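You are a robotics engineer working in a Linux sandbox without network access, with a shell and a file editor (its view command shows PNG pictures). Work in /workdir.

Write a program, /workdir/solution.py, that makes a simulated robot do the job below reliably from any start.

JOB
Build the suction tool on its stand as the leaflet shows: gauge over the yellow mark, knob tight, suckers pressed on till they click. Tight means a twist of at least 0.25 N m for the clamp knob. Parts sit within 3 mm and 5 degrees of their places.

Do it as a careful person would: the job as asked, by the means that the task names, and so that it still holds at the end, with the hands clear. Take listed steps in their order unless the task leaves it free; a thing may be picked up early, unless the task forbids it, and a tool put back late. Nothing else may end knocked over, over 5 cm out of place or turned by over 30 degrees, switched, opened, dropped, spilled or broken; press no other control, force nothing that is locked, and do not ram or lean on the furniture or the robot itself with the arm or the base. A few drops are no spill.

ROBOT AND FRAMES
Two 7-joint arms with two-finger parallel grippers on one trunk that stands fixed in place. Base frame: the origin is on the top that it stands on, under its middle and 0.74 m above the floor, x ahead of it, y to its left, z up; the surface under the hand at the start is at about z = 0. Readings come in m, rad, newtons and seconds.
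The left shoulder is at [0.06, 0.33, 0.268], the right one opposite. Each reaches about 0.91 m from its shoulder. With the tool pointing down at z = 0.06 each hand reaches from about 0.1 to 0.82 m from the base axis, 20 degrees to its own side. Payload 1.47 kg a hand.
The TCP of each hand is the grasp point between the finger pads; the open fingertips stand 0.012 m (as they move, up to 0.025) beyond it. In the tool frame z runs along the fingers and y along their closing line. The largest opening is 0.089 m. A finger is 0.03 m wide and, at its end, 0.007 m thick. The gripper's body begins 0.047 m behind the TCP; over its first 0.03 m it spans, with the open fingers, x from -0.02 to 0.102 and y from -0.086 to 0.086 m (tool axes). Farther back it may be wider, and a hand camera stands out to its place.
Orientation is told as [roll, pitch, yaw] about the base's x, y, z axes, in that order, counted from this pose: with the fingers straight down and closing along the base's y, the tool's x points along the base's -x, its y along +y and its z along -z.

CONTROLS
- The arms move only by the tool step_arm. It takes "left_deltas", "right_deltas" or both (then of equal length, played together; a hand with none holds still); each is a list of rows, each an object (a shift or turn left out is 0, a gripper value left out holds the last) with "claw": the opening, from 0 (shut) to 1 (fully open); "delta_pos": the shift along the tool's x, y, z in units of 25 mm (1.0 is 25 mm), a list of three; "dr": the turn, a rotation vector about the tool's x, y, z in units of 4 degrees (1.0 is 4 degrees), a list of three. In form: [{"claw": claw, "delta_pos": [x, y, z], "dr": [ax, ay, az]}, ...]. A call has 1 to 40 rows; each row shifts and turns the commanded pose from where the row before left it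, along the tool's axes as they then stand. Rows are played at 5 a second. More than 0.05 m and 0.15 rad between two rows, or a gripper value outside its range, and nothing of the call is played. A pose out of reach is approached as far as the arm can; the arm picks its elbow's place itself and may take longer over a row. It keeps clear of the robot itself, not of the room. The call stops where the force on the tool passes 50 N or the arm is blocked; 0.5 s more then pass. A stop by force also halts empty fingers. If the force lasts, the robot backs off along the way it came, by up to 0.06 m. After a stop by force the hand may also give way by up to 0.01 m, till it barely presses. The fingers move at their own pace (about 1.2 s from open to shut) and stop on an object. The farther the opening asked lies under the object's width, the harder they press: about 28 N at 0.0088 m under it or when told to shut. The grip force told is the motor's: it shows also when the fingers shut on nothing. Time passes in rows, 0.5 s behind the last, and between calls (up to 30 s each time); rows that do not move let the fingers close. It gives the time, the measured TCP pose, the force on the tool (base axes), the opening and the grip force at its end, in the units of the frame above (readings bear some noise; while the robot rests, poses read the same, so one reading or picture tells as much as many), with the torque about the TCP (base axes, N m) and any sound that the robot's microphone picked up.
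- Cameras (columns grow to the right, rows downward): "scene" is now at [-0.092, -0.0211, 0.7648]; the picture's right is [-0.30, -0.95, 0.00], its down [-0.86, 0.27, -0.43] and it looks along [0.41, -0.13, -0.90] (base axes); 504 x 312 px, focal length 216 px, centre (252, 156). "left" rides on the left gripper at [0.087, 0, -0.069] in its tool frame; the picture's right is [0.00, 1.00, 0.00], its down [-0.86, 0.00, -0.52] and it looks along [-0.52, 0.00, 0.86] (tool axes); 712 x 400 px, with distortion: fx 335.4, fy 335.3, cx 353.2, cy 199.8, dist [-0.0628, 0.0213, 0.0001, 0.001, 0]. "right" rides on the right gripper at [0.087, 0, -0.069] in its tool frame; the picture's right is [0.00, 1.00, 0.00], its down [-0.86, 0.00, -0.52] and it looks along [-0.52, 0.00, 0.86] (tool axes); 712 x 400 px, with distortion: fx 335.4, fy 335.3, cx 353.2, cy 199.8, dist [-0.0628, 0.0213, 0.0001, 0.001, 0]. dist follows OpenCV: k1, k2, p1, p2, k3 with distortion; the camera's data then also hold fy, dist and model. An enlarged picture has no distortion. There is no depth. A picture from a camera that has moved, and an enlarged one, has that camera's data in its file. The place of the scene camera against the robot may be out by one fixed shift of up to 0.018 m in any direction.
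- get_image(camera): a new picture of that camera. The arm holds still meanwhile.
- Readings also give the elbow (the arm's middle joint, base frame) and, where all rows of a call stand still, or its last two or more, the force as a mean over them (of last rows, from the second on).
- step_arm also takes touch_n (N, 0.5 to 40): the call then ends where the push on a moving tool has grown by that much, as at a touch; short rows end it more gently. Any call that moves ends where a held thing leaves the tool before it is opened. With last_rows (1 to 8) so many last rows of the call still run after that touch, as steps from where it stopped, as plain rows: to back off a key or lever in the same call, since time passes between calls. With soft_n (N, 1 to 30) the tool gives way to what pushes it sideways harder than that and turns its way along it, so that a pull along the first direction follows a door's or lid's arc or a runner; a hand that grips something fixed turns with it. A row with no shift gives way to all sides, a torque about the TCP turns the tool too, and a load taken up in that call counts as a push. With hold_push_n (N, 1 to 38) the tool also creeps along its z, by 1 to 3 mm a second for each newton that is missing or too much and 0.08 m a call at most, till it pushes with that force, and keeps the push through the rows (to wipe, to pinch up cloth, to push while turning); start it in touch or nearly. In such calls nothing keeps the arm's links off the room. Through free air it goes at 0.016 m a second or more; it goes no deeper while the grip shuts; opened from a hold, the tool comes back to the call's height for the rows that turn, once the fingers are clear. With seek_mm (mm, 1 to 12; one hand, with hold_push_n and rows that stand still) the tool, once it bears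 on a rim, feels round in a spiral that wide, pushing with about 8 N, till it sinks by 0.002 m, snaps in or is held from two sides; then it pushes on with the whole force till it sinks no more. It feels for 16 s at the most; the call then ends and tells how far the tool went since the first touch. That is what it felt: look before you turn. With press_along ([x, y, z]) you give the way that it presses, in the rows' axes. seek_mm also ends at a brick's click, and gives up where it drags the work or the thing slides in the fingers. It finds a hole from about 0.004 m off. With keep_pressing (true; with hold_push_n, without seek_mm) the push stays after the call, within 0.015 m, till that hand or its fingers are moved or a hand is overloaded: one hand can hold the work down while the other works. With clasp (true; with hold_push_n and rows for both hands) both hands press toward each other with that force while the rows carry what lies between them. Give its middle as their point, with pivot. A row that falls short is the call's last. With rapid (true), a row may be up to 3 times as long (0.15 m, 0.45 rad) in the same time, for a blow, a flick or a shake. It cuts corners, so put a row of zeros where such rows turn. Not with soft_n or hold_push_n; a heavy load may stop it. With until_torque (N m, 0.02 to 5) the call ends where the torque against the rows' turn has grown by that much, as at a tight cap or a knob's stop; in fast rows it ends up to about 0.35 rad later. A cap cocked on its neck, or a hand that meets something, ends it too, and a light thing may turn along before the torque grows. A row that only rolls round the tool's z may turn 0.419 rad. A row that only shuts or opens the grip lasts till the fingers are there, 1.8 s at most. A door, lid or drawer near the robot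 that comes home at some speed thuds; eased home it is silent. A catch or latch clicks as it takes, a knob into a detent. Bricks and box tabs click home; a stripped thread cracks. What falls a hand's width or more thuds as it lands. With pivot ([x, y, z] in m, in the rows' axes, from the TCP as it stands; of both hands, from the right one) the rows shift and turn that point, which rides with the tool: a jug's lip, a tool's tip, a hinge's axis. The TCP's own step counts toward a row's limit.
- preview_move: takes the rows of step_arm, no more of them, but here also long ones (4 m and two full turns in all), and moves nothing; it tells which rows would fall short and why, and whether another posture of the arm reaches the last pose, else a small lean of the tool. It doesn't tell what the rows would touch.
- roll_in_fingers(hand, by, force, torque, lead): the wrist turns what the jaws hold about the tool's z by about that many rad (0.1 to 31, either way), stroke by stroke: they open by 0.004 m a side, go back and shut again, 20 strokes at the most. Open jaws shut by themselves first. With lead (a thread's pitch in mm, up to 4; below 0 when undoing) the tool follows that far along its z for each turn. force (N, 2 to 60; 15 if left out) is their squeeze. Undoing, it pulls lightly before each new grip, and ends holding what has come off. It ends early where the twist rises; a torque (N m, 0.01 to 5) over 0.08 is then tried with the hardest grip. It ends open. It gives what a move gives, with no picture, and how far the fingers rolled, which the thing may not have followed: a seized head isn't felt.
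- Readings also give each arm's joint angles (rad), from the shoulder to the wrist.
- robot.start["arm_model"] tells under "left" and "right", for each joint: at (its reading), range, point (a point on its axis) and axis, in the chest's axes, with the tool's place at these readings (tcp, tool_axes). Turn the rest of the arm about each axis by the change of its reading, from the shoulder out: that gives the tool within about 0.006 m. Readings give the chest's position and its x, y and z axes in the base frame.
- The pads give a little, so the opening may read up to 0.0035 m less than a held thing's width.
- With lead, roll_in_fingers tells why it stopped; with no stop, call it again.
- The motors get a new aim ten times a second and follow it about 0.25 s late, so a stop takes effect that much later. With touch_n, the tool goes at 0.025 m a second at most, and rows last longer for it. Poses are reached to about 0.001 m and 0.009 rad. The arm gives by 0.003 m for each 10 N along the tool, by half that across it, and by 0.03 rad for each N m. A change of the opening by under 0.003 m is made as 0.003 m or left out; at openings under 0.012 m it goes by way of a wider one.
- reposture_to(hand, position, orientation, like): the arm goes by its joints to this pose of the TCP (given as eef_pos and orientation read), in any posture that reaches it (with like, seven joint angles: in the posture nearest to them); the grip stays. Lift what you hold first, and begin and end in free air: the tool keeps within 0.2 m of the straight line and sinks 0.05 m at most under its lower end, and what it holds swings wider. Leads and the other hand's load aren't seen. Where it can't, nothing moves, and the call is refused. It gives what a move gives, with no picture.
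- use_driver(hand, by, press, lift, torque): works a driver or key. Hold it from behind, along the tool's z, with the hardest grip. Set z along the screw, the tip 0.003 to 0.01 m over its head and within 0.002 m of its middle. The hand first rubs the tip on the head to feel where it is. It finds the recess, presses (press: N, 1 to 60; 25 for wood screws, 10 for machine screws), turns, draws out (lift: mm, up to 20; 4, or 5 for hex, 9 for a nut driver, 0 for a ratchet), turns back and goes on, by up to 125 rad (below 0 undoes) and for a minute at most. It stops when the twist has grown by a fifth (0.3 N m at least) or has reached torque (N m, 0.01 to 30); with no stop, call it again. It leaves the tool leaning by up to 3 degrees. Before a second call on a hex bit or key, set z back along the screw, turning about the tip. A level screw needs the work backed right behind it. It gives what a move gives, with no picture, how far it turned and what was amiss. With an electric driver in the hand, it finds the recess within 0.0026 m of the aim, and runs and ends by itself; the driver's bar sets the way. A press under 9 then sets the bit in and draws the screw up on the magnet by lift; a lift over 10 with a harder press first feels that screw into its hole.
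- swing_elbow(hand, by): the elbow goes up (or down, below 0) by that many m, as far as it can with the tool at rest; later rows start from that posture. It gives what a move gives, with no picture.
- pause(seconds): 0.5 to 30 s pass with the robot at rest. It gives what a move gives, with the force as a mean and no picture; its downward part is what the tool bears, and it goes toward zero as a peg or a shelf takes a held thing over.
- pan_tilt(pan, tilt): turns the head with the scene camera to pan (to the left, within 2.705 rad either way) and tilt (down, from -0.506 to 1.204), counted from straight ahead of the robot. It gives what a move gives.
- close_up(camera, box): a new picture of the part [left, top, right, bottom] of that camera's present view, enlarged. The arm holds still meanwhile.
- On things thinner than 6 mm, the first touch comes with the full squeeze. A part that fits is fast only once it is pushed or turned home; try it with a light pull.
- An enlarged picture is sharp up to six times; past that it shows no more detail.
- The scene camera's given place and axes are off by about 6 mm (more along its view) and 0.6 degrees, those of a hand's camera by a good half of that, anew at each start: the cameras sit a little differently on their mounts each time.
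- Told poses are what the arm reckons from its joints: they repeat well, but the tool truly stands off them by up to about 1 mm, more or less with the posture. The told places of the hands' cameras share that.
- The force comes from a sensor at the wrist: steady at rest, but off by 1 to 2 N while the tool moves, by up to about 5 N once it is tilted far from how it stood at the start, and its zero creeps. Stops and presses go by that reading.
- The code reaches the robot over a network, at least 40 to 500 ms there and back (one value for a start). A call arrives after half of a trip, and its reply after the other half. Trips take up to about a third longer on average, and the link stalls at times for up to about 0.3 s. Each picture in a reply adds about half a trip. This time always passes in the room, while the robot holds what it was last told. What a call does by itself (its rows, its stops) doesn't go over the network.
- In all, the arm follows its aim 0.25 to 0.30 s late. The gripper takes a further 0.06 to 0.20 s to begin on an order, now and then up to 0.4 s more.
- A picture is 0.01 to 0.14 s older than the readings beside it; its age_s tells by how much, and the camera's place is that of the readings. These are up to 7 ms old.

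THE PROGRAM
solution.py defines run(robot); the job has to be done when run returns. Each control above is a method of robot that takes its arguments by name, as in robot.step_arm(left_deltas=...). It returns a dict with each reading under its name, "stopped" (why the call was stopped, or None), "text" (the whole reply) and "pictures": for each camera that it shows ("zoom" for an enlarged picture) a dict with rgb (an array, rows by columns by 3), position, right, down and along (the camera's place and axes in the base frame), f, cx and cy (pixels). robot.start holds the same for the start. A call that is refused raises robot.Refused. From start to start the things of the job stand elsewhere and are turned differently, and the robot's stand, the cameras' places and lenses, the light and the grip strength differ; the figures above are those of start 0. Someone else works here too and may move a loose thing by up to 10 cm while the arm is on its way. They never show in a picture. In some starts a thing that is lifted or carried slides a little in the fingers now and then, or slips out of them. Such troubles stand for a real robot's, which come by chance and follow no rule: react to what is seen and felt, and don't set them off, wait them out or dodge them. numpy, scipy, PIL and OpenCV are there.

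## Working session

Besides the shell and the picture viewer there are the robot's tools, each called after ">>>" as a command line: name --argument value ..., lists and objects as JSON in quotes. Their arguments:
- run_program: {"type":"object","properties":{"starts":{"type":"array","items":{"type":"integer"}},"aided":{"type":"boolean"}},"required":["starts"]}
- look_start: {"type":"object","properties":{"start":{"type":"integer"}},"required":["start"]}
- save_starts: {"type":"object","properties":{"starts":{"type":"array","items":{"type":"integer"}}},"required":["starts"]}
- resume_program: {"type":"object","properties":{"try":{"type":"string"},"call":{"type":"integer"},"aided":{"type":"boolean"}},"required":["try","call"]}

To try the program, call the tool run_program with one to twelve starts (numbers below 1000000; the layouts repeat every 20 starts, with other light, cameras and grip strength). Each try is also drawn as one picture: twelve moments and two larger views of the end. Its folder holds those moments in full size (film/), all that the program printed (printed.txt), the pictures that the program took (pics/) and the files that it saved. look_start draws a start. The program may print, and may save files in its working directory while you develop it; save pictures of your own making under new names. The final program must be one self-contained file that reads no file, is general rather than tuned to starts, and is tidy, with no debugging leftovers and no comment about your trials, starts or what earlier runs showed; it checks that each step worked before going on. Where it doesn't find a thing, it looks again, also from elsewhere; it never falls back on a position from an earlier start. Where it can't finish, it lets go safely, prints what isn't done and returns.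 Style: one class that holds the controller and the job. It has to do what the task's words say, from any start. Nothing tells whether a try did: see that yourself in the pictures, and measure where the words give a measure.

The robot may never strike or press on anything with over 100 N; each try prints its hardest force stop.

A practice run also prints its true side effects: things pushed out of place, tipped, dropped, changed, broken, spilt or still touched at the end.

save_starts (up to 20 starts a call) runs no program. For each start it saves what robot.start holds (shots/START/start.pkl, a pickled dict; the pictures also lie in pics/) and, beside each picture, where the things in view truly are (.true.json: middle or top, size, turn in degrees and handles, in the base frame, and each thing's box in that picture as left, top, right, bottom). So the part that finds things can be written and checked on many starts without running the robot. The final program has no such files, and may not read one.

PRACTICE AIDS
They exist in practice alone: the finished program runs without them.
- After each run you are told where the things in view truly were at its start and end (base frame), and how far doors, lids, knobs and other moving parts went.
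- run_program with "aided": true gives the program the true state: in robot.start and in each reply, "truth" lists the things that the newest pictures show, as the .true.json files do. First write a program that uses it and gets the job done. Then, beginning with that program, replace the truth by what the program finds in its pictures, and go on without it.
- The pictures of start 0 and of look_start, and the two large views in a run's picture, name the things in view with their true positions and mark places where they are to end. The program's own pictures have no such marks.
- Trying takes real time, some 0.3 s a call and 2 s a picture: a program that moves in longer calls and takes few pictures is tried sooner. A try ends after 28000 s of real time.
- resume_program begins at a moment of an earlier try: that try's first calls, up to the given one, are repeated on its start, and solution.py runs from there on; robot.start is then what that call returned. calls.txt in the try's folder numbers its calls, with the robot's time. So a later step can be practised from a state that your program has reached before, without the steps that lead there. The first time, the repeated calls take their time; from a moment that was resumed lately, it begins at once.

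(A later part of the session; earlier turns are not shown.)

```bash
cd /workdir && cat dev/p3_fit.py dev/p4_find.py
```

```text
# ---------------------------------------------------------------- pictures

def make_view(picture, correction):
    """A picture as layers (brightness, yellow against blue, red against green, deep blue) with its camera."""
    rgb = picture["rgb"].astype(np.float32)
    brightest = rgb.max(axis=2)
    grey = (rgb.min(axis=2) > 0.65 * brightest) & (brightest > 40) & (brightest < 240)
    if grey.mean() > 0.02:
        cast = np.median(rgb[grey], axis=0)
        rgb *= cast.mean() / cast
    red, green, blue = cv2.split(cv2.GaussianBlur(rgb, (0, 0), 0.8))
    told = np.eye(4)
    told[:3] = np.column_stack([picture[key] for key in ("right", "down", "along", "position")])
    told[:3, :3] = Rotation.from_matrix(told[:3, :3]).as_matrix()
    layers = [(red + green + blue) / 3, (red + green) / 2 - blue, red - green, blue - 2.2 * red]
    return {"layers": cv2.merge(layers), "told": told, "camera": told @ correction, "size": np.array(rgb.shape[1::-1]),
            "f": picture["f"], "centre": np.array([picture["cx"], picture["cy"]]) - 0.5}


def project(view, points):
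    local = apply(inverse(view["camera"]), points)
    return view["centre"] + view["f"] * local[..., :2] / np.maximum(local[..., 2:], 1e-3)


def on_plane(view, pixels, height):
    flat = (np.asarray(pixels, float) - view["centre"]) / view["f"]
    rays = np.concatenate([flat, np.ones(flat.shape[:-1] + (1,))], axis=-1) @ view["camera"][:3, :3].T
    eye = view["camera"][:3, 3]
    return eye + rays * (height - eye[2]) / np.minimum(rays[..., 2:], -1e-3)


def in_picture(view, pixels, margin=3):
    return np.all((pixels > margin) & (pixels < view["size"] - 1 - margin), axis=-1)


def ray_hits(piece, eye, points, reach, inset):
    """Whether the rays from the eye through the points meet the solid within reach times their length."""
    planes = piece["planes"]
    gap = -(planes[:, :3] @ eye + planes[:, 3] + inset)
    rate = (points - eye) @ planes[:, :3].T
    along = gap / np.where(np.abs(rate) < 1e-12, 1e-12, rate)
    enter = np.where(rate < 0, along, 0).max(axis=1)
    return enter < np.minimum(np.where(rate >= 0, along, np.inf).min(axis=1), reach)


def visible_edges(view, model, place, others=()):
    """The model's edge samples that this view can show, with the contrast to expect across each."""
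    eye = view["camera"][:3, 3]
    ray = model["point"] - apply(inverse(place), eye)
    one, two = (np.sum(ray * model[side], axis=1) < 0 for side in ("one", "two"))
    crease = one & two & (np.sum(model["one"] * model["two"], axis=1) < 0.85) & model["creases"]
    index = np.flatnonzero(np.where(model["marked"], one, (one != two) | crease))
    points = apply(place, model["point"][index])
    across = unit(np.cross(ray[index], model["step"][index]))
    across *= np.sign(np.sum(across * model["out"][index], axis=1))[:, None]
    beside = points + 0.5 * MM * across @ place[:3, :3].T
    layer, sign = model["layer"][index], model["sign"][index]
    seen, plain, on_slate = in_picture(view, project(view, points)), crease[index], np.zeros(len(index), bool)
    for body, at in [(model, place), *others]:
        back = inverse(at)
        for piece in body["solids"]:
            seen &= ~ray_hits(piece, apply(back, eye), apply(back, points), 1.0,
                              0.15 * MM if body is model else 0.0)
            alike = (layer == COLOURS[piece["colour"]][0]) & (sign == COLOURS[piece["colour"]][1])
            alike &= ~model["marked"][index] & ray_hits(piece, apply(back, eye), apply(back, beside), np.inf, 0.0)
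            if piece["colour"] == "slate" and body is not model:
                on_slate |= alike
            else:
                plain |= alike
    layer, sign = np.where(on_slate, 3, layer), np.where(on_slate, 1, sign)
    index, plain = index[seen], plain[seen]
    ends = [project(view, apply(place, model["point"][index] + side * model["step"][index] / 2))
            for side in (-1, 1)]
    return {"point": model["point"][index], "step": model["step"][index], "out": model["out"][index],
            "layer": np.where(plain, 0, layer[seen]), "sign": np.where(plain, 0, sign[seen]),
            "weight": np.linalg.norm(ends[1] - ends[0], axis=1) * np.where(plain, 0.3, 1.0),
            "outline": ~plain}


def edge_normals(view, edges, place):
    """Pixels and outward picture normals of the samples, and how a shift in space moves them."""
    points = apply(place, edges["point"])
    ray = points - view["camera"][:3, 3]
    across = unit(np.cross(ray, edges["step"] @ place[:3, :3].T))
    across *= np.sign(np.sum(across * (edges["out"] @ place[:3, :3].T), axis=1))[:, None]
    flat = across @ view["camera"][:3, :2]
    size = np.maximum(np.linalg.norm(flat, axis=1, keepdims=True), 1e-6)
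    gain = view["f"] / (ray @ view["camera"][:3, 2])[:, None] / size
    return project(view, points), flat / size, across * gain


def match_edges(view, edges, pixels, normals, width):
    """For each sample, the offset (px) and the strength (0 to 1) of the likeliest edge across it."""
    reach = int(2.5 * width) + 3
    offsets = np.arange(-reach, reach + 1)
    line = pixels[:, None] + offsets[None, :, None] * normals[:, None]
    aside = normals[:, None, ::-1] * (1, -1)
    values = sum(cv2.remap(view["layers"], (line + k * aside).astype(np.float32), None,
                           cv2.INTER_LINEAR, borderMode=cv2.BORDER_REPLICATE) for k in (-1, 0, 1)) / 3
    rows = np.arange(len(pixels))
    profile = values[rows, :, edges["layer"]]
    fall = profile[:, :-2] - profile[:, 2:]
    sign = edges["sign"][:, None]
    fall = np.where(sign == 0, np.abs(fall), fall * sign)
    contrast = np.maximum(fall / (values[:, 1:-1, 0] + 15), 0)[:, 1:-1]
    before, middle, after = fall[:, :-2], fall[:, 1:-1], fall[:, 2:]
    strength = contrast ** 2 / (contrast ** 2 + 0.1 ** 2) * ((middle >= before) & (middle > after))
    spot = offsets[2:-2] + 0.5 * (after - before) / np.maximum(2 * middle - before - after, 1e-6)
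    best = np.argmax(strength * np.exp(-0.5 * np.minimum(spot / width, 6) ** 2), axis=1)
    return np.clip(spot[rows, best], -reach, reach), strength[rows, best]


def fit(view, model, guess, spread, others=(), reach=2.0, axes=np.eye(3)):
    """Fit the model's edges to the picture, from within about reach mm.

    spread is how far the pose may lie from the guess: three shifts (mm) and three turns (degrees)
    about the axes. Gives the pose and the share of its outline that was found.
    """
    scale = np.array(spread, float) * np.repeat([MM, DEG], 3)
    change, place, share = np.zeros(6), guess, 0.0
    width = reach * MM * view["f"] / distance(view["camera"], guess)
    for step, width in enumerate(np.r_[np.geomspace(max(width, 1.5), 1.2, 9), [1.2] * 3]):
        if step % 4 == 0:
            edges = visible_edges(view, model, place, others)
            if edges["weight"][edges["outline"]].sum() < 30:
                return guess, 0.0
        pixels, normals, pull = edge_normals(view, edges, place)
        offset, strength = match_edges(view, edges, pixels, normals, width)
        lever = edges["point"] @ place[:3, :3].T
        slope = np.hstack([pull @ axes, np.cross(lever, pull) @ axes]) * scale
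        update = np.zeros(6)
        for _ in range(3):
            miss = (offset - slope @ update) / width
            weight = edges["weight"] * strength / (1 + miss ** 2) ** 2 / (5 * width ** 2)
            update = np.linalg.solve((slope.T * weight) @ slope + np.eye(6),
                                     slope.T @ (weight * offset) - change)
        change += update
        place = moved(guess, axes @ (change * scale)[:3], axes @ (change * scale)[3:])
        found = strength / (1 + (offset / 2.0) ** 4)
        share = np.average(found, weights=edges["weight"] * edges["outline"])
    return place, share


def search(view, model, guesses, reach, others=(), slack=0.7):
    """Slide each guess over its level by up to reach mm; gives the one whose outline is best borne out."""
    per_mm = MM * view["f"] / distance(view["camera"], guesses[0])
    blur = max(1.0, slack * per_mm, reach * per_mm / 20)
    smooth = cv2.GaussianBlur(view["layers"], (0, 0), blur)
    slopes = np.stack([cv2.Sobel(smooth, cv2.CV_32F, 1, 0), cv2.Sobel(smooth, cv2.CV_32F, 0, 1)], axis=-1)
    slopes *= blur / 8 / (smooth[:, :, :1, None] + 15)
    side = np.arange(-reach, reach + 1e-6, 1.3 * blur / per_mm) * MM
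    shifts = np.array([(x, y, 0) for x in side for y in side])
    best, best_score = guesses[0], -np.inf
    for guess in guesses:
        edges = visible_edges(view, model, guess, others)
        weight = np.cumsum(edges["weight"] * edges["outline"])
        if not len(weight) or weight[-1] < 10:
            continue
        chosen = np.searchsorted(weight, (np.arange(150) + 0.5) / 150 * weight[-1])
        edges = {key: value[chosen] for key, value in edges.items()}
        normals = edge_normals(view, edges, guess)[1]
        pixels = project(view, apply(guess, edges["point"]) + shifts[:, None])
        u, v = np.moveaxis(np.clip(pixels.round().astype(int), 0, view["size"] - 1), -1, 0)
        slope = slopes[v, u, edges["layer"]]
        fall = -np.sum(slope * normals, axis=-1)
        fall = np.where(edges["sign"] == 0, 0.5 * np.abs(fall), np.maximum(fall * edges["sign"], 0))
        scores = np.mean(fall ** 2 / (np.sum(slope ** 2, axis=-1) + 0.06 ** 2) * in_picture(view, pixels), axis=1)
        if scores.max() > best_score:
            best, best_score = moved(guess, shifts[scores.argmax()]), scores.max()
    return best


def stitched(tiles):
    """One picture from overlapping enlargements of one view, with their exposures evened out."""
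    cx, cy = (max(tile[key] for tile in tiles) for key in ("cx", "cy"))
    corners = np.array([(round(cy - tile["cy"]), round(cx - tile["cx"])) for tile in tiles])
    canvas = np.zeros((*(corners.max(axis=0) + tiles[0]["rgb"].shape[:2]), 3), np.float32)
    for tile, (top, left) in zip(tiles, corners):
        patch = canvas[top:top + tile["rgb"].shape[0], left:left + tile["rgb"].shape[1]]
        shared = patch.any(axis=2)
        patch[:] = tile["rgb"] * (patch[shared].sum() / tile["rgb"][shared].sum() if shared.any() else 1.0)
    return {**tiles[0], "rgb": canvas, "cx": cx, "cy": cy}


def covered(view, things, colours=tuple(COLOURS), margin=2):
    """The part of the picture that these things take up with their pieces of these colours."""
    mask, back = np.zeros(view["size"][::-1], np.uint8), inverse(view["camera"])
    for model, place in things:
        for piece in model["solids"]:
            points = apply(place, piece["points"])
            if apply(back, points)[:, 2].min() < 0.01:
                points = np.linspace(points[:, None], points[None], 12).reshape(-1, 3)
                points = points[apply(back, points)[:, 2] > 0.01]
            if piece["colour"] in colours and len(points):
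                cv2.fillConvexPoly(mask, cv2.convexHull(project(view, points).round().astype(np.int32)), 1)
    return cv2.dilate(mask, np.ones((2 * margin + 1,) * 2, np.uint8)) > 0


def blobs(view, colour, height, smallest, largest, known=(), hiding=tuple(COLOURS)):
    """Pixels of the patches of a colour and a size (mm across, if at this height); the largest first."""
    bright, yellow, red, deep = cv2.split(view["layers"])
    if colour == "black":
        small = cv2.resize(np.clip(bright, 0, 255).astype(np.uint8), None, fx=0.125, fy=0.125)
        window = int(0.07 * view["f"] / view["camera"][2, 3] / 8) * 2 + 3
        ground = cv2.resize(cv2.medianBlur(small, window), bright.shape[::-1])
        mask = (bright < 0.55 * ground) & (np.abs(yellow) < 0.3 * (bright + 15))
    else:
        mask = {"blue": -yellow / 0.35, "brass": yellow / 0.4, "red": red / 0.7}[colour] > bright + 15
    if colour == "blue":
        mask &= (deep > 0.25 * (bright + 15)) | ~covered(view, known)
        hiding = ("blue", "white")
    mask &= ~covered(view, known, hiding)
    mask = cv2.morphologyEx(mask.astype(np.uint8), cv2.MORPH_OPEN, np.ones((3, 3)))
    _, _, stats, middles = cv2.connectedComponentsWithStats(mask)
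    points = on_plane(view, middles[1:], height)
    depth = (points - view["camera"][:3, 3]) @ view["camera"][:3, 2]
    size = np.sqrt(stats[1:, cv2.CC_STAT_AREA]) * depth / view["f"] / MM
    whole = in_picture(view, stats[1:, :2], 0) & in_picture(view, stats[1:, :2] + stats[1:, 2:4], -1)
    fitting = whole & (size > smallest) & (size < largest) & (np.hypot(*points[:, :2].T) < 1.1)
    fitting &= (points[:, 0] > 0.02) | (colour != "black")
    return middles[1:][fitting][np.argsort(-size[fitting])]


def best_fit(view, model, guesses, reach, others=(), slack=0.7, spread=(5, 5, 0, 0, 0, 8)):
    found = search(view, model, guesses, reach, others, slack)
    return fit(view, model, found, spread, others, reach=2.5 * slack)


def find_stand(view):
    results = [best_fit(view, STAND, [level(x, y, 0, yaw) for yaw in np.arange(0, 360, 5) * DEG], 6, slack=1.5)
               for x, y, _ in on_plane(view, blobs(view, "red", 0.045, 35, 80)[:4], 0.045)]
    place, share = max(results, key=lambda result: result[1], default=(None, 0))
    return place if share > 0.5 else None


def find_leaflet(view):
    drawing = on_leaflet([(126, 100)])[0] * MM
    for point in on_plane(view, blobs(view, "blue", drawing[2], 35, 85)[:8], drawing[2]):
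        facing = np.arctan2(*(view["camera"][:3, 3] - point)[1::-1])
        guesses = [level(*point, facing + turn) @ pose(-drawing) for turn in np.arange(-100, 101, 4) * DEG]
        place, share = best_fit(view, LEAFLET, guesses, 15, slack=5, spread=(20, 20, 5, 0.5, 0.5, 5))
        if share > 0.4:
            return level(*place[:2, 3], 0, yaw_of(place))
    return None


def guesses_at(view, kind, pixel, tilt, height):
    """Poses of a part whose middle shows at this pixel, tipped by the tilt and resting at the height."""
    flat = tilt % 180 == 0
    period = 360 / PARTS[kind]["alike"]
    spins = np.arange(0, period - 1, {"sucker": 360, "block": 6.5 if flat else 90}.get(kind, 6.5 if flat else 13)) * DEG
    sides = [0] if flat else np.arange(0, 360, 24 if kind == "knob" else 15) * DEG
    rests = [tipped(kind, tilt, spin) for spin in spins]
    return [level(*on_plane(view, pixel, height + apply(rest, MIDDLE)[2])[:2], height, side) @ rest
            for rest in rests for side in sides]


def frame_guesses(view, pixels, tilt, height):
    """Poses of the frame that put two of its nipples, level at the height, on two of these pixels."""
    guesses, nipples = [], np.array([(x, y, 15) for x, y in NIPPLES]) * MM
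    for one, two in itertools.permutations(on_plane(view, pixels, height + 0.015), 2):
        for a, b in itertools.combinations(nipples, 2):
            if abs(np.linalg.norm(two - one) - np.linalg.norm(b - a)) < 0.008:
                yaw = np.arctan2(*(two - one)[1::-1]) - np.arctan2(*(b - a)[1::-1])
                guesses += [level(*(one + two) / 2, yaw) @ pose(turn=unit(b - a) * lean * DEG) @ pose(-(a + b) / 2)
                            for lean in {tilt, -tilt}]
    return [guess for guess in guesses if lowest("frame", guess) > -0.01]


def locate(view, kind, pixels, others, tilts, heights, spread=(5, 5, 0, 0, 0, 8), around=None):
    """What explains a patch best, as (share, kind, pose).

    Tilts are tried in turn until one fits well. From some sides a lying part has the outline of an upright one,
    so a tilt has to fit clearly better than standing does.
    """
    best = 0.0, kind, None
    for tilt, height in itertools.product(tilts, heights):
        if best[0] > 0.8:
            break
        guesses = (frame_guesses(view, pixels, tilt, height) if kind == "frame"
                   else guesses_at(view, kind, pixels, tilt, height))
        guesses = [guess for guess in guesses if (around is None or np.hypot(*(guess - around)[:2, 3]) < 0.13)
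                   and in_picture(view, project(view, apply(guess, SHAPES[kind]["corners"]))).mean() > 0.9]
        if guesses:
            place, share = best_fit(view, SHAPES[kind], guesses, 6, others, 1.0, spread)
            shown, whole = (len(visible_edges(view, SHAPES[kind], place, hiding)["point"]) for hiding in (others, ()))
            share *= min(1, shown / (0.7 * whole + 1))
            if share > best[0] + 0.1 * (tilt > 0 and best[2] is not None and tilt_of(best[2]) < DEG):
                best = (share, kind, place) if clearance(apply(place, SHAPES[kind]["corners"]), others) > -0.006 else best
    return best


def find_parts(view, known, kinds, stand):
    """Parts of these kinds that lie on the bench or the stand's plate, as (share, kind, pose)."""
    found = []

    def things():
        return [*known, *((SHAPES[kind], place) for _, kind, place in found)]

    def accept(pixels, *candidates):
        on_plate = np.abs(apply(inverse(stand), on_plane(view, pixels, MIDDLE[2] + PLATE))[..., :2]).max(initial=0) < 0.055
        finds = [locate(view, kind, pixels, things(), PARTS[kind]["rests"], [PLATE * on_plate])
                 for kind in candidates if kind in kinds]
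        found.extend(sorted((find for find in finds if find[0] > 0.55), key=lambda find: -find[0])[:1])

    for pixel in blobs(view, "blue", 0.02, 12, 40, known)[:8]:
        accept(pixel, "sucker")
    for pixel in blobs(view, "black", 0.015, 22, 75, things())[:6]:
        accept(pixel, "knob", "block")
    accept(blobs(view, "brass", 0.015, 6, 22, things())[:12], "frame")
    return found


def find_strays(view, known, kind, stand):
    """Parts of a kind that lie on the stand or lean against it, as (share, kind, pose)."""
    colour, smallest, largest = {"sucker": ("blue", 12, 60), "frame": ("brass", 5, 30)}.get(kind, ("black", 18, 110))
    patches = blobs(view, colour, 0.04, smallest, largest, known, (colour, "white"))
    tilts = [0, 20, 42, *PARTS[kind]["rests"][1:]]
    finds = [locate(view, kind, pixels, known, list(dict.fromkeys(tilts)), (0.085, 0.003, 0.055, 0.028, 0.1),
                    (6, 6, 15, 12, 12, 12), stand) for pixels in ([patches[:8]] if kind == "frame" else patches[:3])]
    return [find for find in finds if find[0] > 0.55]


def overturned(view, block):
    """Whether the block shows its underside, where its holes are countersunk."""
    hole, rim, face = (np.mean(view["layers"][(*project(view, apply(block, np.vstack(holes(23.7, wider)) * MM))
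                                               .round().astype(int).clip(0, view["size"] - 1).T[::-1], 0)])
                       for wider in (-2, 0.7, 2.5))
    return face - hole > 4 and rim - hole < 0.7 * (face - hole)
```

```bash
cd /workdir && sed -n 1,450p dev/p5_job.py
```

```text
# ---------------------------------------------------------------- the job

HANDS = ("left", "right")
PARK = np.array([0.5, -0.25, 0.0, 0.95, 0.0, 2.44, 0.0])
HIGH = 0.34         # a TCP this high passes over the leaflet
CLEAR = 0.16        # and this high it is clear of the tool on its stand
STUD_TOP = 0.0985
HOVER = 0.008       # a part waits this far over the stud or nipple while it is lined up
APPROACH = 0.09     # the hand first stops this far short of its grip
SPREAD = 0.024      # the fingers open this much wider than a part to take it
EASE = 0.012        # and this much to let it go
LEANS = np.arange(-12, 14) * np.pi / 13
STEEPEST = 60 * DEG  # the tool never leans farther than this
TIGHT = 0.42        # N m, safely over what the knob needs
PITCH = 1.25        # mm, of the stud's thread
SURE = 0.7          # a find with this share of its outline needs no other explanation
ATTEMPTS = 16       # moves that one part may take
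STEPS = ["block", "frame", "knob"] + ["sucker"] * len(NIPPLES)


def glide(start, end, step=0.03, turn=0.12):
    """Poses on the straight way from start to end, a row apart."""
    rotation = turn_between(start, end)
    count = int(max(1, np.ceil(distance(start, end) / step), np.ceil(np.linalg.norm(rotation) / turn)))
    return [moved(start, (end - start)[:3, 3] * k / count, rotation * k / count) for k in range(1, count + 1)]


def lengths_along(line):
    return np.r_[0, np.cumsum(np.linalg.norm(np.diff(line, axis=0), axis=1) + 1e-6)]


def sweep(start, end, line, twist):
    """Poses along a line at the start's height, easing in and out, that twist and lean into the end's turn."""
    swing, lengths = turn_between(start, moved(end, turn=-twist * UP)), lengths_along(line)
    count = int(max(lengths[-1] / 0.025, np.hypot(twist, np.linalg.norm(swing)) / 0.09) * 1.25) + 2
    shares = np.cumsum(np.minimum(np.minimum(np.arange(1, count + 1), np.arange(count, 0, -1)), count / 5))
    return [moved(moved(start, turn=swing * share),
                  (*(np.interp(share * lengths[-1], lengths, axis) - axis[0] for axis in line.T), 0),
                  twist * share * UP) for share in shares / shares[-1]]


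def at_height(frame, z):
    return moved(frame, (0, 0, z - frame[2, 3]))


def backed(tool, way):
    return tool @ pose((0, 0, -way))


def raised(place):
    """Whether a part in this pose is up on the stand, not down on the bench."""
    return apply(place, MIDDLE)[2] > 0.045


def upset(place):
    return tilt_of(place) > 10 * DEG


def lifted(kind, place, grasp):
    """Where the tool first goes with a part that it has gripped."""
    if raised(place):
        return moved(grasp, max(0.01, STUD_TOP + HOVER - lowest(kind, place)) * UP)
    return backed(grasp, 0.014 if tilt_of(grasp @ DOWN) < 10 * DEG else 0.03)


class Builder:
    """Drives both arms and builds the suction tool. A step that goes wrong raises RuntimeError."""

    def __init__(self, robot):
        self.robot = robot
        self.state = dict(robot.start)
        self.sounds = []
        self.chest = pose(self.state["chest position"])
        self.chest[:3, :3] = np.transpose(self.state["chest axes"])
        self.arms = {hand: {key: np.array(value) for key, value in robot.start["arm_model"][hand].items()}
                     for hand in HANDS}
        self.lenses = dict(robot.start["pictures"])
        self.mounts = {hand: inverse(self.tool(hand)) @ make_view(self.lenses[hand], np.eye(4))["told"]
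                       for hand in HANDS}
        self.corrections = {camera: np.eye(4) for camera in (*HANDS, "scene")}
        self.parked = set()
        self.stand = None
        self.stand_for = {}     # the stand's pose as each arm reckons it
        self.leaflet = None
        self.loose = []         # (kind, pose) of the parts that lie about
        self.fitted = []        # (kind, pose) of the parts on the stand
        self.tried = []         # (hand, pose) of the grips tried since the last part went on
        self.overturned = False  # whether the loose block was seen to lie upside down
        self.doubted = []       # poses in which a part was expected but not seen

    # ------------------------------------------------------------ readings and plain moves

    def call(self, control, **arguments):
        try:
            reply = getattr(self.robot, control)(**arguments)
        except self.robot.Refused as refusal:
            raise RuntimeError(f"{control} was refused: {refusal}") from refusal
        self.state.update(reply)
        self.sounds += [line for line in reply["text"].splitlines() if line.startswith("heard")]
        return reply

    def tool(self, hand):
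        turn = Rotation.from_euler("xyz", self.state[f"{hand}_orientation"]).as_rotvec()
        return pose(self.state[f"{hand}_eef_pos"], turn) @ DOWN

    def opening(self, hand):
        return self.state[f"{hand}_width"]

    def joints(self, hand):
        return np.array(self.state[f"{hand}_joint angles"])

    def step(self, hand, rows, **options):
        self.parked.discard(hand)
        return self.call("step_arm", **{f"{hand}_deltas": rows}, **options)["stopped"]

    def play(self, hand, poses, **options):
        """Pass through the poses; gives why the hand was stopped, or None. Losing a part is an error."""
        while poses:
            steps = [inverse(a) @ b for a, b in zip([self.tool(hand), *poses], poses[:40])]
            stopped = self.step(hand, [{"delta_pos": (step[:3, 3] / 0.025).tolist(),
                                        "dr": (turn_between(np.eye(4), step) / (4 * DEG)).tolist()}
                                       for step in steps], **options)
            if stopped is None:
                poses = poses[40:]
            elif "left the tool" in stopped:
                self.step(hand, [{}] * 3)
                self.check_hold(hand)
                row = int(re.search(r"row (\d+)", stopped)[1])
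                poses = glide(self.tool(hand), poses[row - 1], 0.01) + poses[row:]
            else:
                return stopped
        return None

    def follow(self, hand, poses):
        stopped = self.play(hand, poses)
        if stopped or distance(self.tool(hand), poses[-1]) > 0.015:
            raise RuntimeError(f"the {hand} arm fell short: {stopped or 'out of reach'}")

    def move(self, hand, goal, step=0.02):
        self.follow(hand, glide(self.tool(hand), goal, step, 0.08))

    def settle(self, hand, goal):
        """Move to the pose, and take up what the joints' friction leaves over."""
        for _ in range(3):
            self.move(hand, goal, 0.01)
            if np.hypot(*(self.tool(hand) - goal)[:2, 3]) < 0.35 * MM:
                break

    def feel(self, hand, goal, force, step=0.002):
        """Move until the push has grown by the force; tells whether it did."""
        return self.play(hand, glide(self.tool(hand), goal, step), touch_n=force) is not None

    def grip(self, hand, opening):
        self.step(hand, [{"claw": min(1.0, opening / 0.0887)}, {}, {}])

    def holds(self, hand):
        return self.opening(hand) > 0.0185 and self.state[f"{hand}_grasp_force"] > 4

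    def check_hold(self, hand):
        if not self.holds(hand):
            raise RuntimeError("the part is not between the fingers")

    def reposture(self, hand, goal, like):
        self.call("reposture_to", hand=hand, position=goal[:3, 3].tolist(), like=like.tolist(),
                  orientation=Rotation.from_matrix((goal @ DOWN)[:3, :3]).as_euler("xyz").tolist())

    # ------------------------------------------------------------ the arm's model

    def forward(self, hand, joints):
        """The tool's pose, and each joint's point and axis."""
        arm, frame, points, axes = self.arms[hand], self.chest, [], []
        for point, axis, angle in zip(arm["point"], arm["axis"], joints - arm["at"]):
            points.append(apply(frame, point))
            axes.append(frame[:3, :3] @ axis)
            link = np.eye(4)
            link[:3, :3] = cv2.Rodrigues(axis * angle)[0]
            link[:3, 3] = point - link[:3, :3] @ point
            frame = frame @ link
        end = np.eye(4)
        end[:3] = np.column_stack([*arm["tool_axes"], arm["tcp"]])
        return frame @ end, np.array(points), np.array(axes)

    def solve(self, hand, goal, joints, rounds=8):
        """Joint angles near the given ones that reach the pose, or None."""
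        low, high = self.arms[hand]["range"].T
        for _ in range(rounds):
            tool, points, axes = self.forward(hand, joints)
            error = np.r_[(goal - tool)[:3, 3], 0.3 * turn_between(tool, goal)]
            if np.abs(error).max() < 0.5 * MM:
                return joints
            slope = np.vstack([np.cross(axes, tool[:3, 3] - points).T, 0.3 * axes.T])
            for _ in range(2):
                step = slope.T @ np.linalg.solve(slope @ slope.T + 1e-4 * np.eye(6), error)
                slope[:, ((joints >= high) & (step > 0)) | ((joints <= low) & (step < 0))] = 0
            joints = np.clip(joints + step * min(1, 0.4 / np.abs(step).max()), low, high)
        return None

    def bearing(self, hand, goal):
        """The pose's distance and direction from the shoulder, and the wrist's turn from mid range."""
        x, y, _ = goal[:3, 3] - apply(self.chest, self.arms[hand]["point"][0])
        return np.hypot(x, y), np.arctan2(y, x), wrap(np.arctan2(-goal[0, 1], goal[1, 1]) + np.pi - np.arctan2(y, x))

    def posture(self, hand, goal):
        """The plain elbow-up posture for a pose, or None."""
        _, direction, wrist = self.bearing(hand, goal)
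        first, last = np.sign(self.arms[hand]["axis"][[0, 6], 2])
        return self.solve(hand, goal, np.array([first * direction, 0, 0, 1.9, 0, 1.25, last * wrist]), 40)

    def strain(self, hand, goal, twisting=1.5):
        """How awkward a pose is for an arm: 0 in the middle of its range."""
        reach, _, wrist = self.bearing(hand, backed(goal, 0.25))
        return max(0, 0.27 - reach) * 30 + max(0, reach - 0.55) * 15 + twisting * max(0.1 * abs(wrist), abs(wrist) - 2)

    # ------------------------------------------------------------ keeping clear of things

    def things(self, loose=True):
        parts = [*self.fitted, *(self.loose if loose else [])]
        known = [(STAND, self.stand), (LEAFLET, self.leaflet), *((SHAPES[kind], place) for kind, place in parts)]
        return [(model, place) for model, place in known if place is not None]

    def room(self, hand, poses, points, floor=-0.002):
        """The least gap that these points of the tool keep to anything over the poses; none under the floor."""
        points = np.vstack([apply(frame, points) for frame in poses])
        fixed = [(POSTS, np.eye(4)), (PARKED[HANDS[hand == "left"]], np.eye(4)), (WALLS, self.stand)]
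        return clearance(points, [*self.things(), *fixed]) if points[:, 2].min() > floor else 0.0

    def track(self, hand, poses, joints):
        """The joint angles after following the poses; None if the arm can't, would fold up or would hit something."""
        links, swing, bend = [], max(1.1, abs(joints[2]) + 0.5), min(0.35, joints[5] - 0.15)
        for frame in poses:
            joints = self.solve(hand, frame, joints)
            if joints is None or abs(joints[2]) > swing or joints[5] < bend:
                return None
            points = self.forward(hand, joints)[1]
            links += [np.linspace(points[3], points[4], 8), points[5:]]
        links, near = np.vstack(links), [*self.things(), (PARKED[HANDS[hand == "left"]], np.eye(4))]
        return joints if min(clearance(links, near, 0.07), links[:, 2].min()) > 0.06 else None

    def route(self, hand, start, end, joints, points, heights, detours=True):
        """A clear way (up or down, across, up or down), as its poses and the last joint angles; or None.

        The heights come in the order in which they are preferred.
        """
        vias = [apply(self.stand @ level(0, 0, 0, angle * DEG), (0.18, 0, 0)) for angle in range(-90, 91, 45)]
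        vias += [(0.32, y, 0) for y in (0.0, -0.2, 0.2)] + [apply(self.leaflet, (0.16, y, 0)) for y in (-0.32, 0.32)]
        lines = [np.array([start[:3, 3], *via, end[:3, 3]])[:, :2] for via in [[], *([via] for via in vias if detours)]]
        short = wrap(2 * np.arctan2(*Rotation.from_rotvec(turn_between(start, end)).as_quat()[2:]))
        twists = [short] + [short - np.sign(short) * 2 * np.pi] * bool(abs(short) > 0.5)
        climbs = [(glide(start, at_height(start, height), 0.02), glide(at_height(end, height), end, 0.02))
                  for height in heights]
        climbs = [(up, down) for up, down in climbs if self.room(hand, up + down, points) > 0.001
                  and self.room(hand, [up[-1], at_height(end, up[-1][2, 3])], points, 0.008) > 0.01]
        options = sorted(itertools.product(enumerate(climbs), lines),
                         key=lambda option: 0.1 * option[0][0] + lengths_along(option[1])[-1])
        for ((_, (up, down)), line), twist in itertools.product(options, twists):
            poses = sweep(up[-1], end, line, twist)
            if self.room(hand, poses, points, 0.008) > 0.01:
                final = self.track(hand, up + poses + down, joints)
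                if final is not None:
                    return up + poses + down, final
        return None

    def staging(self, hand, like):
        """Where an arm comes down to from its parked pose, with the wrist turned as for a given pose."""
        shoulder = apply(self.chest, self.arms[hand]["point"][0])
        direction = -0.5 * np.sign(shoulder[1])
        wrist = np.clip(self.bearing(hand, like)[2], -2.8, 2.8)
        return level(*shoulder[:2], HIGH, direction) @ level(0.28, 0, 0, wrist + np.pi) @ DOWN

    def way_to(self, hand, goal, from_park):
        start = self.staging(hand, goal) if from_park else self.tool(hand)
        joints = self.posture(hand, start) if from_park else self.joints(hand)
        low, high = sorted((start[2, 3], goal[2, 3]))
        heights = [high, *(z for z in (0.24, 0.17, low, HIGH) if z >= low and z != high)]
        return self.route(hand, start, goal, joints, gripper_points(0.0887), heights)

    def travel(self, hand, goal):
        """Take the empty hand to a pose, with the other arm parked."""
        self.park(HANDS[hand == "left"])
        way = None if hand in self.parked else self.way_to(hand, goal, False)
        if way is None:
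            if self.way_to(hand, goal, True) is None:
                raise RuntimeError("there is no clear way for the hand")
            self.park(hand)
            start = self.staging(hand, goal)
            self.parked.discard(hand)
            self.reposture(hand, start, self.posture(hand, start))
            way = self.way_to(hand, goal, False)
        if way is None:
            raise RuntimeError("there is no clear way for the hand")
        self.follow(hand, way[0])

    def park(self, hand):
        """Put the arm up over its shoulder, out of the scene camera's view and the other arm's way."""
        if hand in self.parked:
            return
        start = self.tool(hand)
        way = self.stand is not None and self.way_to(hand, self.staging(hand, start), False)
        self.play(hand, way[0] if way else glide(start, at_height(start, 0.45)))
        self.reposture(hand, self.forward(hand, PARK)[0], PARK)
        self.grip(hand, 0.0887)
        self.parked.add(hand)

    def park_both(self):
        for hand in HANDS:
            self.park(hand)

    # ------------------------------------------------------------ looking

    def look(self, hand, point, radius):
        """An enlarged view from the hand's camera that takes in this much round a point."""
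        lens = self.lenses[hand]
        size = np.array(lens["rgb"].shape[1::-1])
        local = apply(inverse(self.tool(hand) @ self.mounts[hand] @ self.corrections[hand]), point)
        half = size / 2 * np.clip(2 * radius * lens["f"] / local[2] / size[1], 0.2, 1)
        middle = np.clip((lens["cx"], lens["cy"]) + lens["f"] * local[:2] / local[2], half, size - half)
        reply = self.call("close_up", camera=hand, box=np.r_[middle - half, middle + half].round().astype(int).tolist())
        return make_view(reply["pictures"]["zoom"], self.corrections[hand])

    def own_fingers(self, hand):
        return fingers(self.opening(hand)), self.tool(hand)

    def circle(self, hand, point, radius, wrists=(-90, 30, 150)):
        """Views of a point from over it, with the wrist turned to each of these angles that can be reached."""
        reach, direction, _ = self.bearing(hand, pose(point))
        for wrist, height in zip(wrists, itertools.cycle((0.17, 0.155))):
            spot = level(*point[:2], height, direction) @ pose((np.clip(reach, 0.25, 0.64) - reach, 0, 0))
            try:
                self.travel(hand, spot @ level(0, 0, 0, wrist * DEG + np.pi) @ DOWN)
            except RuntimeError:
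                continue
            yield self.look(hand, point, radius)

    def overview(self, pan=0.0, tilt=1.05):
        self.park_both()
        self.call("pan_tilt", pan=pan, tilt=tilt)
        tiles = [self.call("close_up", camera="scene", box=[left, top, left + 168, top + 104])["pictures"]["zoom"]
                 for top in (56, 150) for left in (88, 248)]
        return make_view(stitched(tiles), self.corrections["scene"])

    def find_workplace(self):
        """Find the stand and the leaflet, and true up all three cameras on the stand."""
        for pan, tilt in ((0, 1.05), (0, 0.85), (0.6, 1.0), (-0.6, 1.0)):
            view = self.overview(pan, tilt)
            self.stand, self.leaflet = find_stand(view), find_leaflet(view)
            if self.stand is not None and self.leaflet is not None:
                break
        else:
            raise RuntimeError("the stand and its leaflet were not found")
        seen = self.stand
        for hand in sorted(HANDS, key=lambda hand: self.bearing(hand, seen)[0]):
            self.calibrate(hand)
        if not self.stand_for:
            raise RuntimeError("neither hand could measure the stand")
        shift = pose((self.stand - seen)[:3, 3])
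        self.corrections["scene"] = inverse(view["told"]) @ shift @ view["told"]
        self.leaflet = shift @ self.leaflet

    def calibrate(self, hand):
        """Look at the stand from several sides, and solve for its pose and the camera's true seat."""
        marks, seen = np.array([(x, y, z) for x in (-1, 1) for y in (-1, 1) for z in (0, 1.5)]) * 0.04, []
        for view in self.circle(hand, apply(self.stand, (0, 0, 0.04)), 0.1, range(-150, 151, 60)):
            guesses = [moved(self.stand, turn=turn * DEG * UP) for turn in (-3, 0, 3)]
            place, share = best_fit(view, STAND, guesses, 30, [self.own_fingers(hand)], 1.2, (5, 5, 8, 1, 1, 3))
            if share > 0.5:
                seen.append((view["told"], apply(inverse(view["told"]) @ place, marks)))
        if len(seen) < 3:
            return

        def misfit(values):
            stand = apply(level(*values[6:8], 0, values[8]), marks)
            gaps = [apply(told @ pose(values[:3], values[3:6]), points) - stand for told, points in seen]
            return np.r_[np.ravel(gaps) / (0.7 * MM), values[:3] / (5 * MM), values[3:6] / (0.4 * DEG)]

        values = least_squares(misfit, [0] * 6 + [*self.stand[:2, 3], yaw_of(self.stand)], loss="soft_l1").x
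        self.corrections[hand] = pose(values[:3], values[3:6])
        self.stand_for[hand] = level(*values[6:8], 0, values[8])
        self.stand = next(iter(self.stand_for.values()))

    def count(self, kind):
        return sum(other == kind for other, _ in self.loose)

    def note_parts(self, view, hand=None):
        """Bring the list of loose parts up to date from a hand's view, or from the scene camera's.

        Parts that the view can't show stay on the list.
        """
        due = STEPS[len(self.fitted):]
        known = self.things(loose=False) + ([self.own_fingers(hand)] if hand else [])
        finds = [(share, kind, place @ OVERTURNED if kind == "block" and self.overturned else place)
                 for share, kind, place in find_parts(view, known, due, self.stand)
                 if clearance(place[None, :3, 3], [(WALLS, self.stand)]) > 0
                 and (hand or all(distance(place, at) > 0.008 for at in self.doubted))]
        hidden = covered(view, known)
        for kind, place in self.loose:
            pixels = project(view, apply(place, SHAPES[kind]["corners"]))
            shown = in_picture(view, pixels).all() and not hidden[tuple(pixels.astype(int).T[::-1])].any()
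            finds += [] if shown or raised(place) else [(SURE, kind, place)]
        self.keep(finds, due)
        sure = [(kind, place) for share, kind, place in finds if share >= SURE]
        if hand and sum(kind == due[0] and any(place is at for _, at in sure)
                        for kind, place in self.loose) < due.count(due[0]):
            known += [(SHAPES[kind], place) for kind, place in sure]
            self.keep(finds + find_strays(view, known, due[0], self.stand), due)

    def keep(self, finds, due):
        """Take the surest finds for the loose parts: none twice, and no more than there can be."""
        self.loose = []
        for _, kind, place in sorted(finds, key=lambda find: -find[0]):
            gaps = [np.linalg.norm(apply(place, MIDDLE) - apply(at, MIDDLE)) for _, at in self.loose]
            if self.count(kind) < due.count(kind) and min(gaps, default=1) > 0.021:
                self.loose.append((kind, place))

    def surveys(self):
        """Views in which to look for parts, each with its hand: the likeliest first, then from ever other places."""
        for hand in set(self.stand_for) - self.parked:
            if not upset(self.tool(hand) @ DOWN):
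                yield self.look(hand, apply(self.tool(hand), (0, 0, 0.1)), 1.0), hand
        view = self.overview()
        leaflet = find_leaflet(view)
        self.leaflet = self.leaflet if leaflet is None else leaflet
        yield view, None
        places = [place[:3, 3] for place in self.doubted[-1:]] + [apply(self.stand, (0, 0, 0.04))]
        places += [apply(self.stand, (x, y, 0)) for x in (-0.05, 0.2) for y in (-0.3, 0.3)]
        for number, point in enumerate(places):
            hand = min(self.stand_for, key=lambda hand: self.strain(hand, pose(point) @ DOWN, 0))
            yield from ((view, hand) for view in self.circle(hand, point, 0.13 if point[2] > 0.03 else 1.0))
            if number == len(places) - 5:
                yield from ((self.overview(pan, tilt), None) for pan, tilt in ((0.6, 1.1), (-0.6, 1.1), (0, 0.7)))

    def search_for(self, kind):
        """Look round until every part of this kind that is still to be fitted has been seen."""
        for view, hand in self.surveys():
            self.note_parts(view, hand)
            if self.count(kind) == STEPS[len(self.fitted):].count(kind):
                return
        if not self.count(kind):
            raise LookupError(f"no loose {kind} was found")

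    # ------------------------------------------------------------ choosing a grip

    def seats(self, hand, kind, place):
        """The poses in which a part of this kind may be fitted, the most alike to its present one first."""
        middles = [self.stand_for[hand]]
        if kind == "sucker":
            middles = [dict(self.fitted)["frame"] @ level(x * MM, y * MM, 0, 0) for x, y in NIPPLES]
            middles = [middle for middle in middles if all(
                other != kind or np.hypot(*(middle - place)[:2, 3]) > 0.01 for other, place in self.fitted)]
        turns = {"block": 1, "frame": 2}.get(kind, 24)
```

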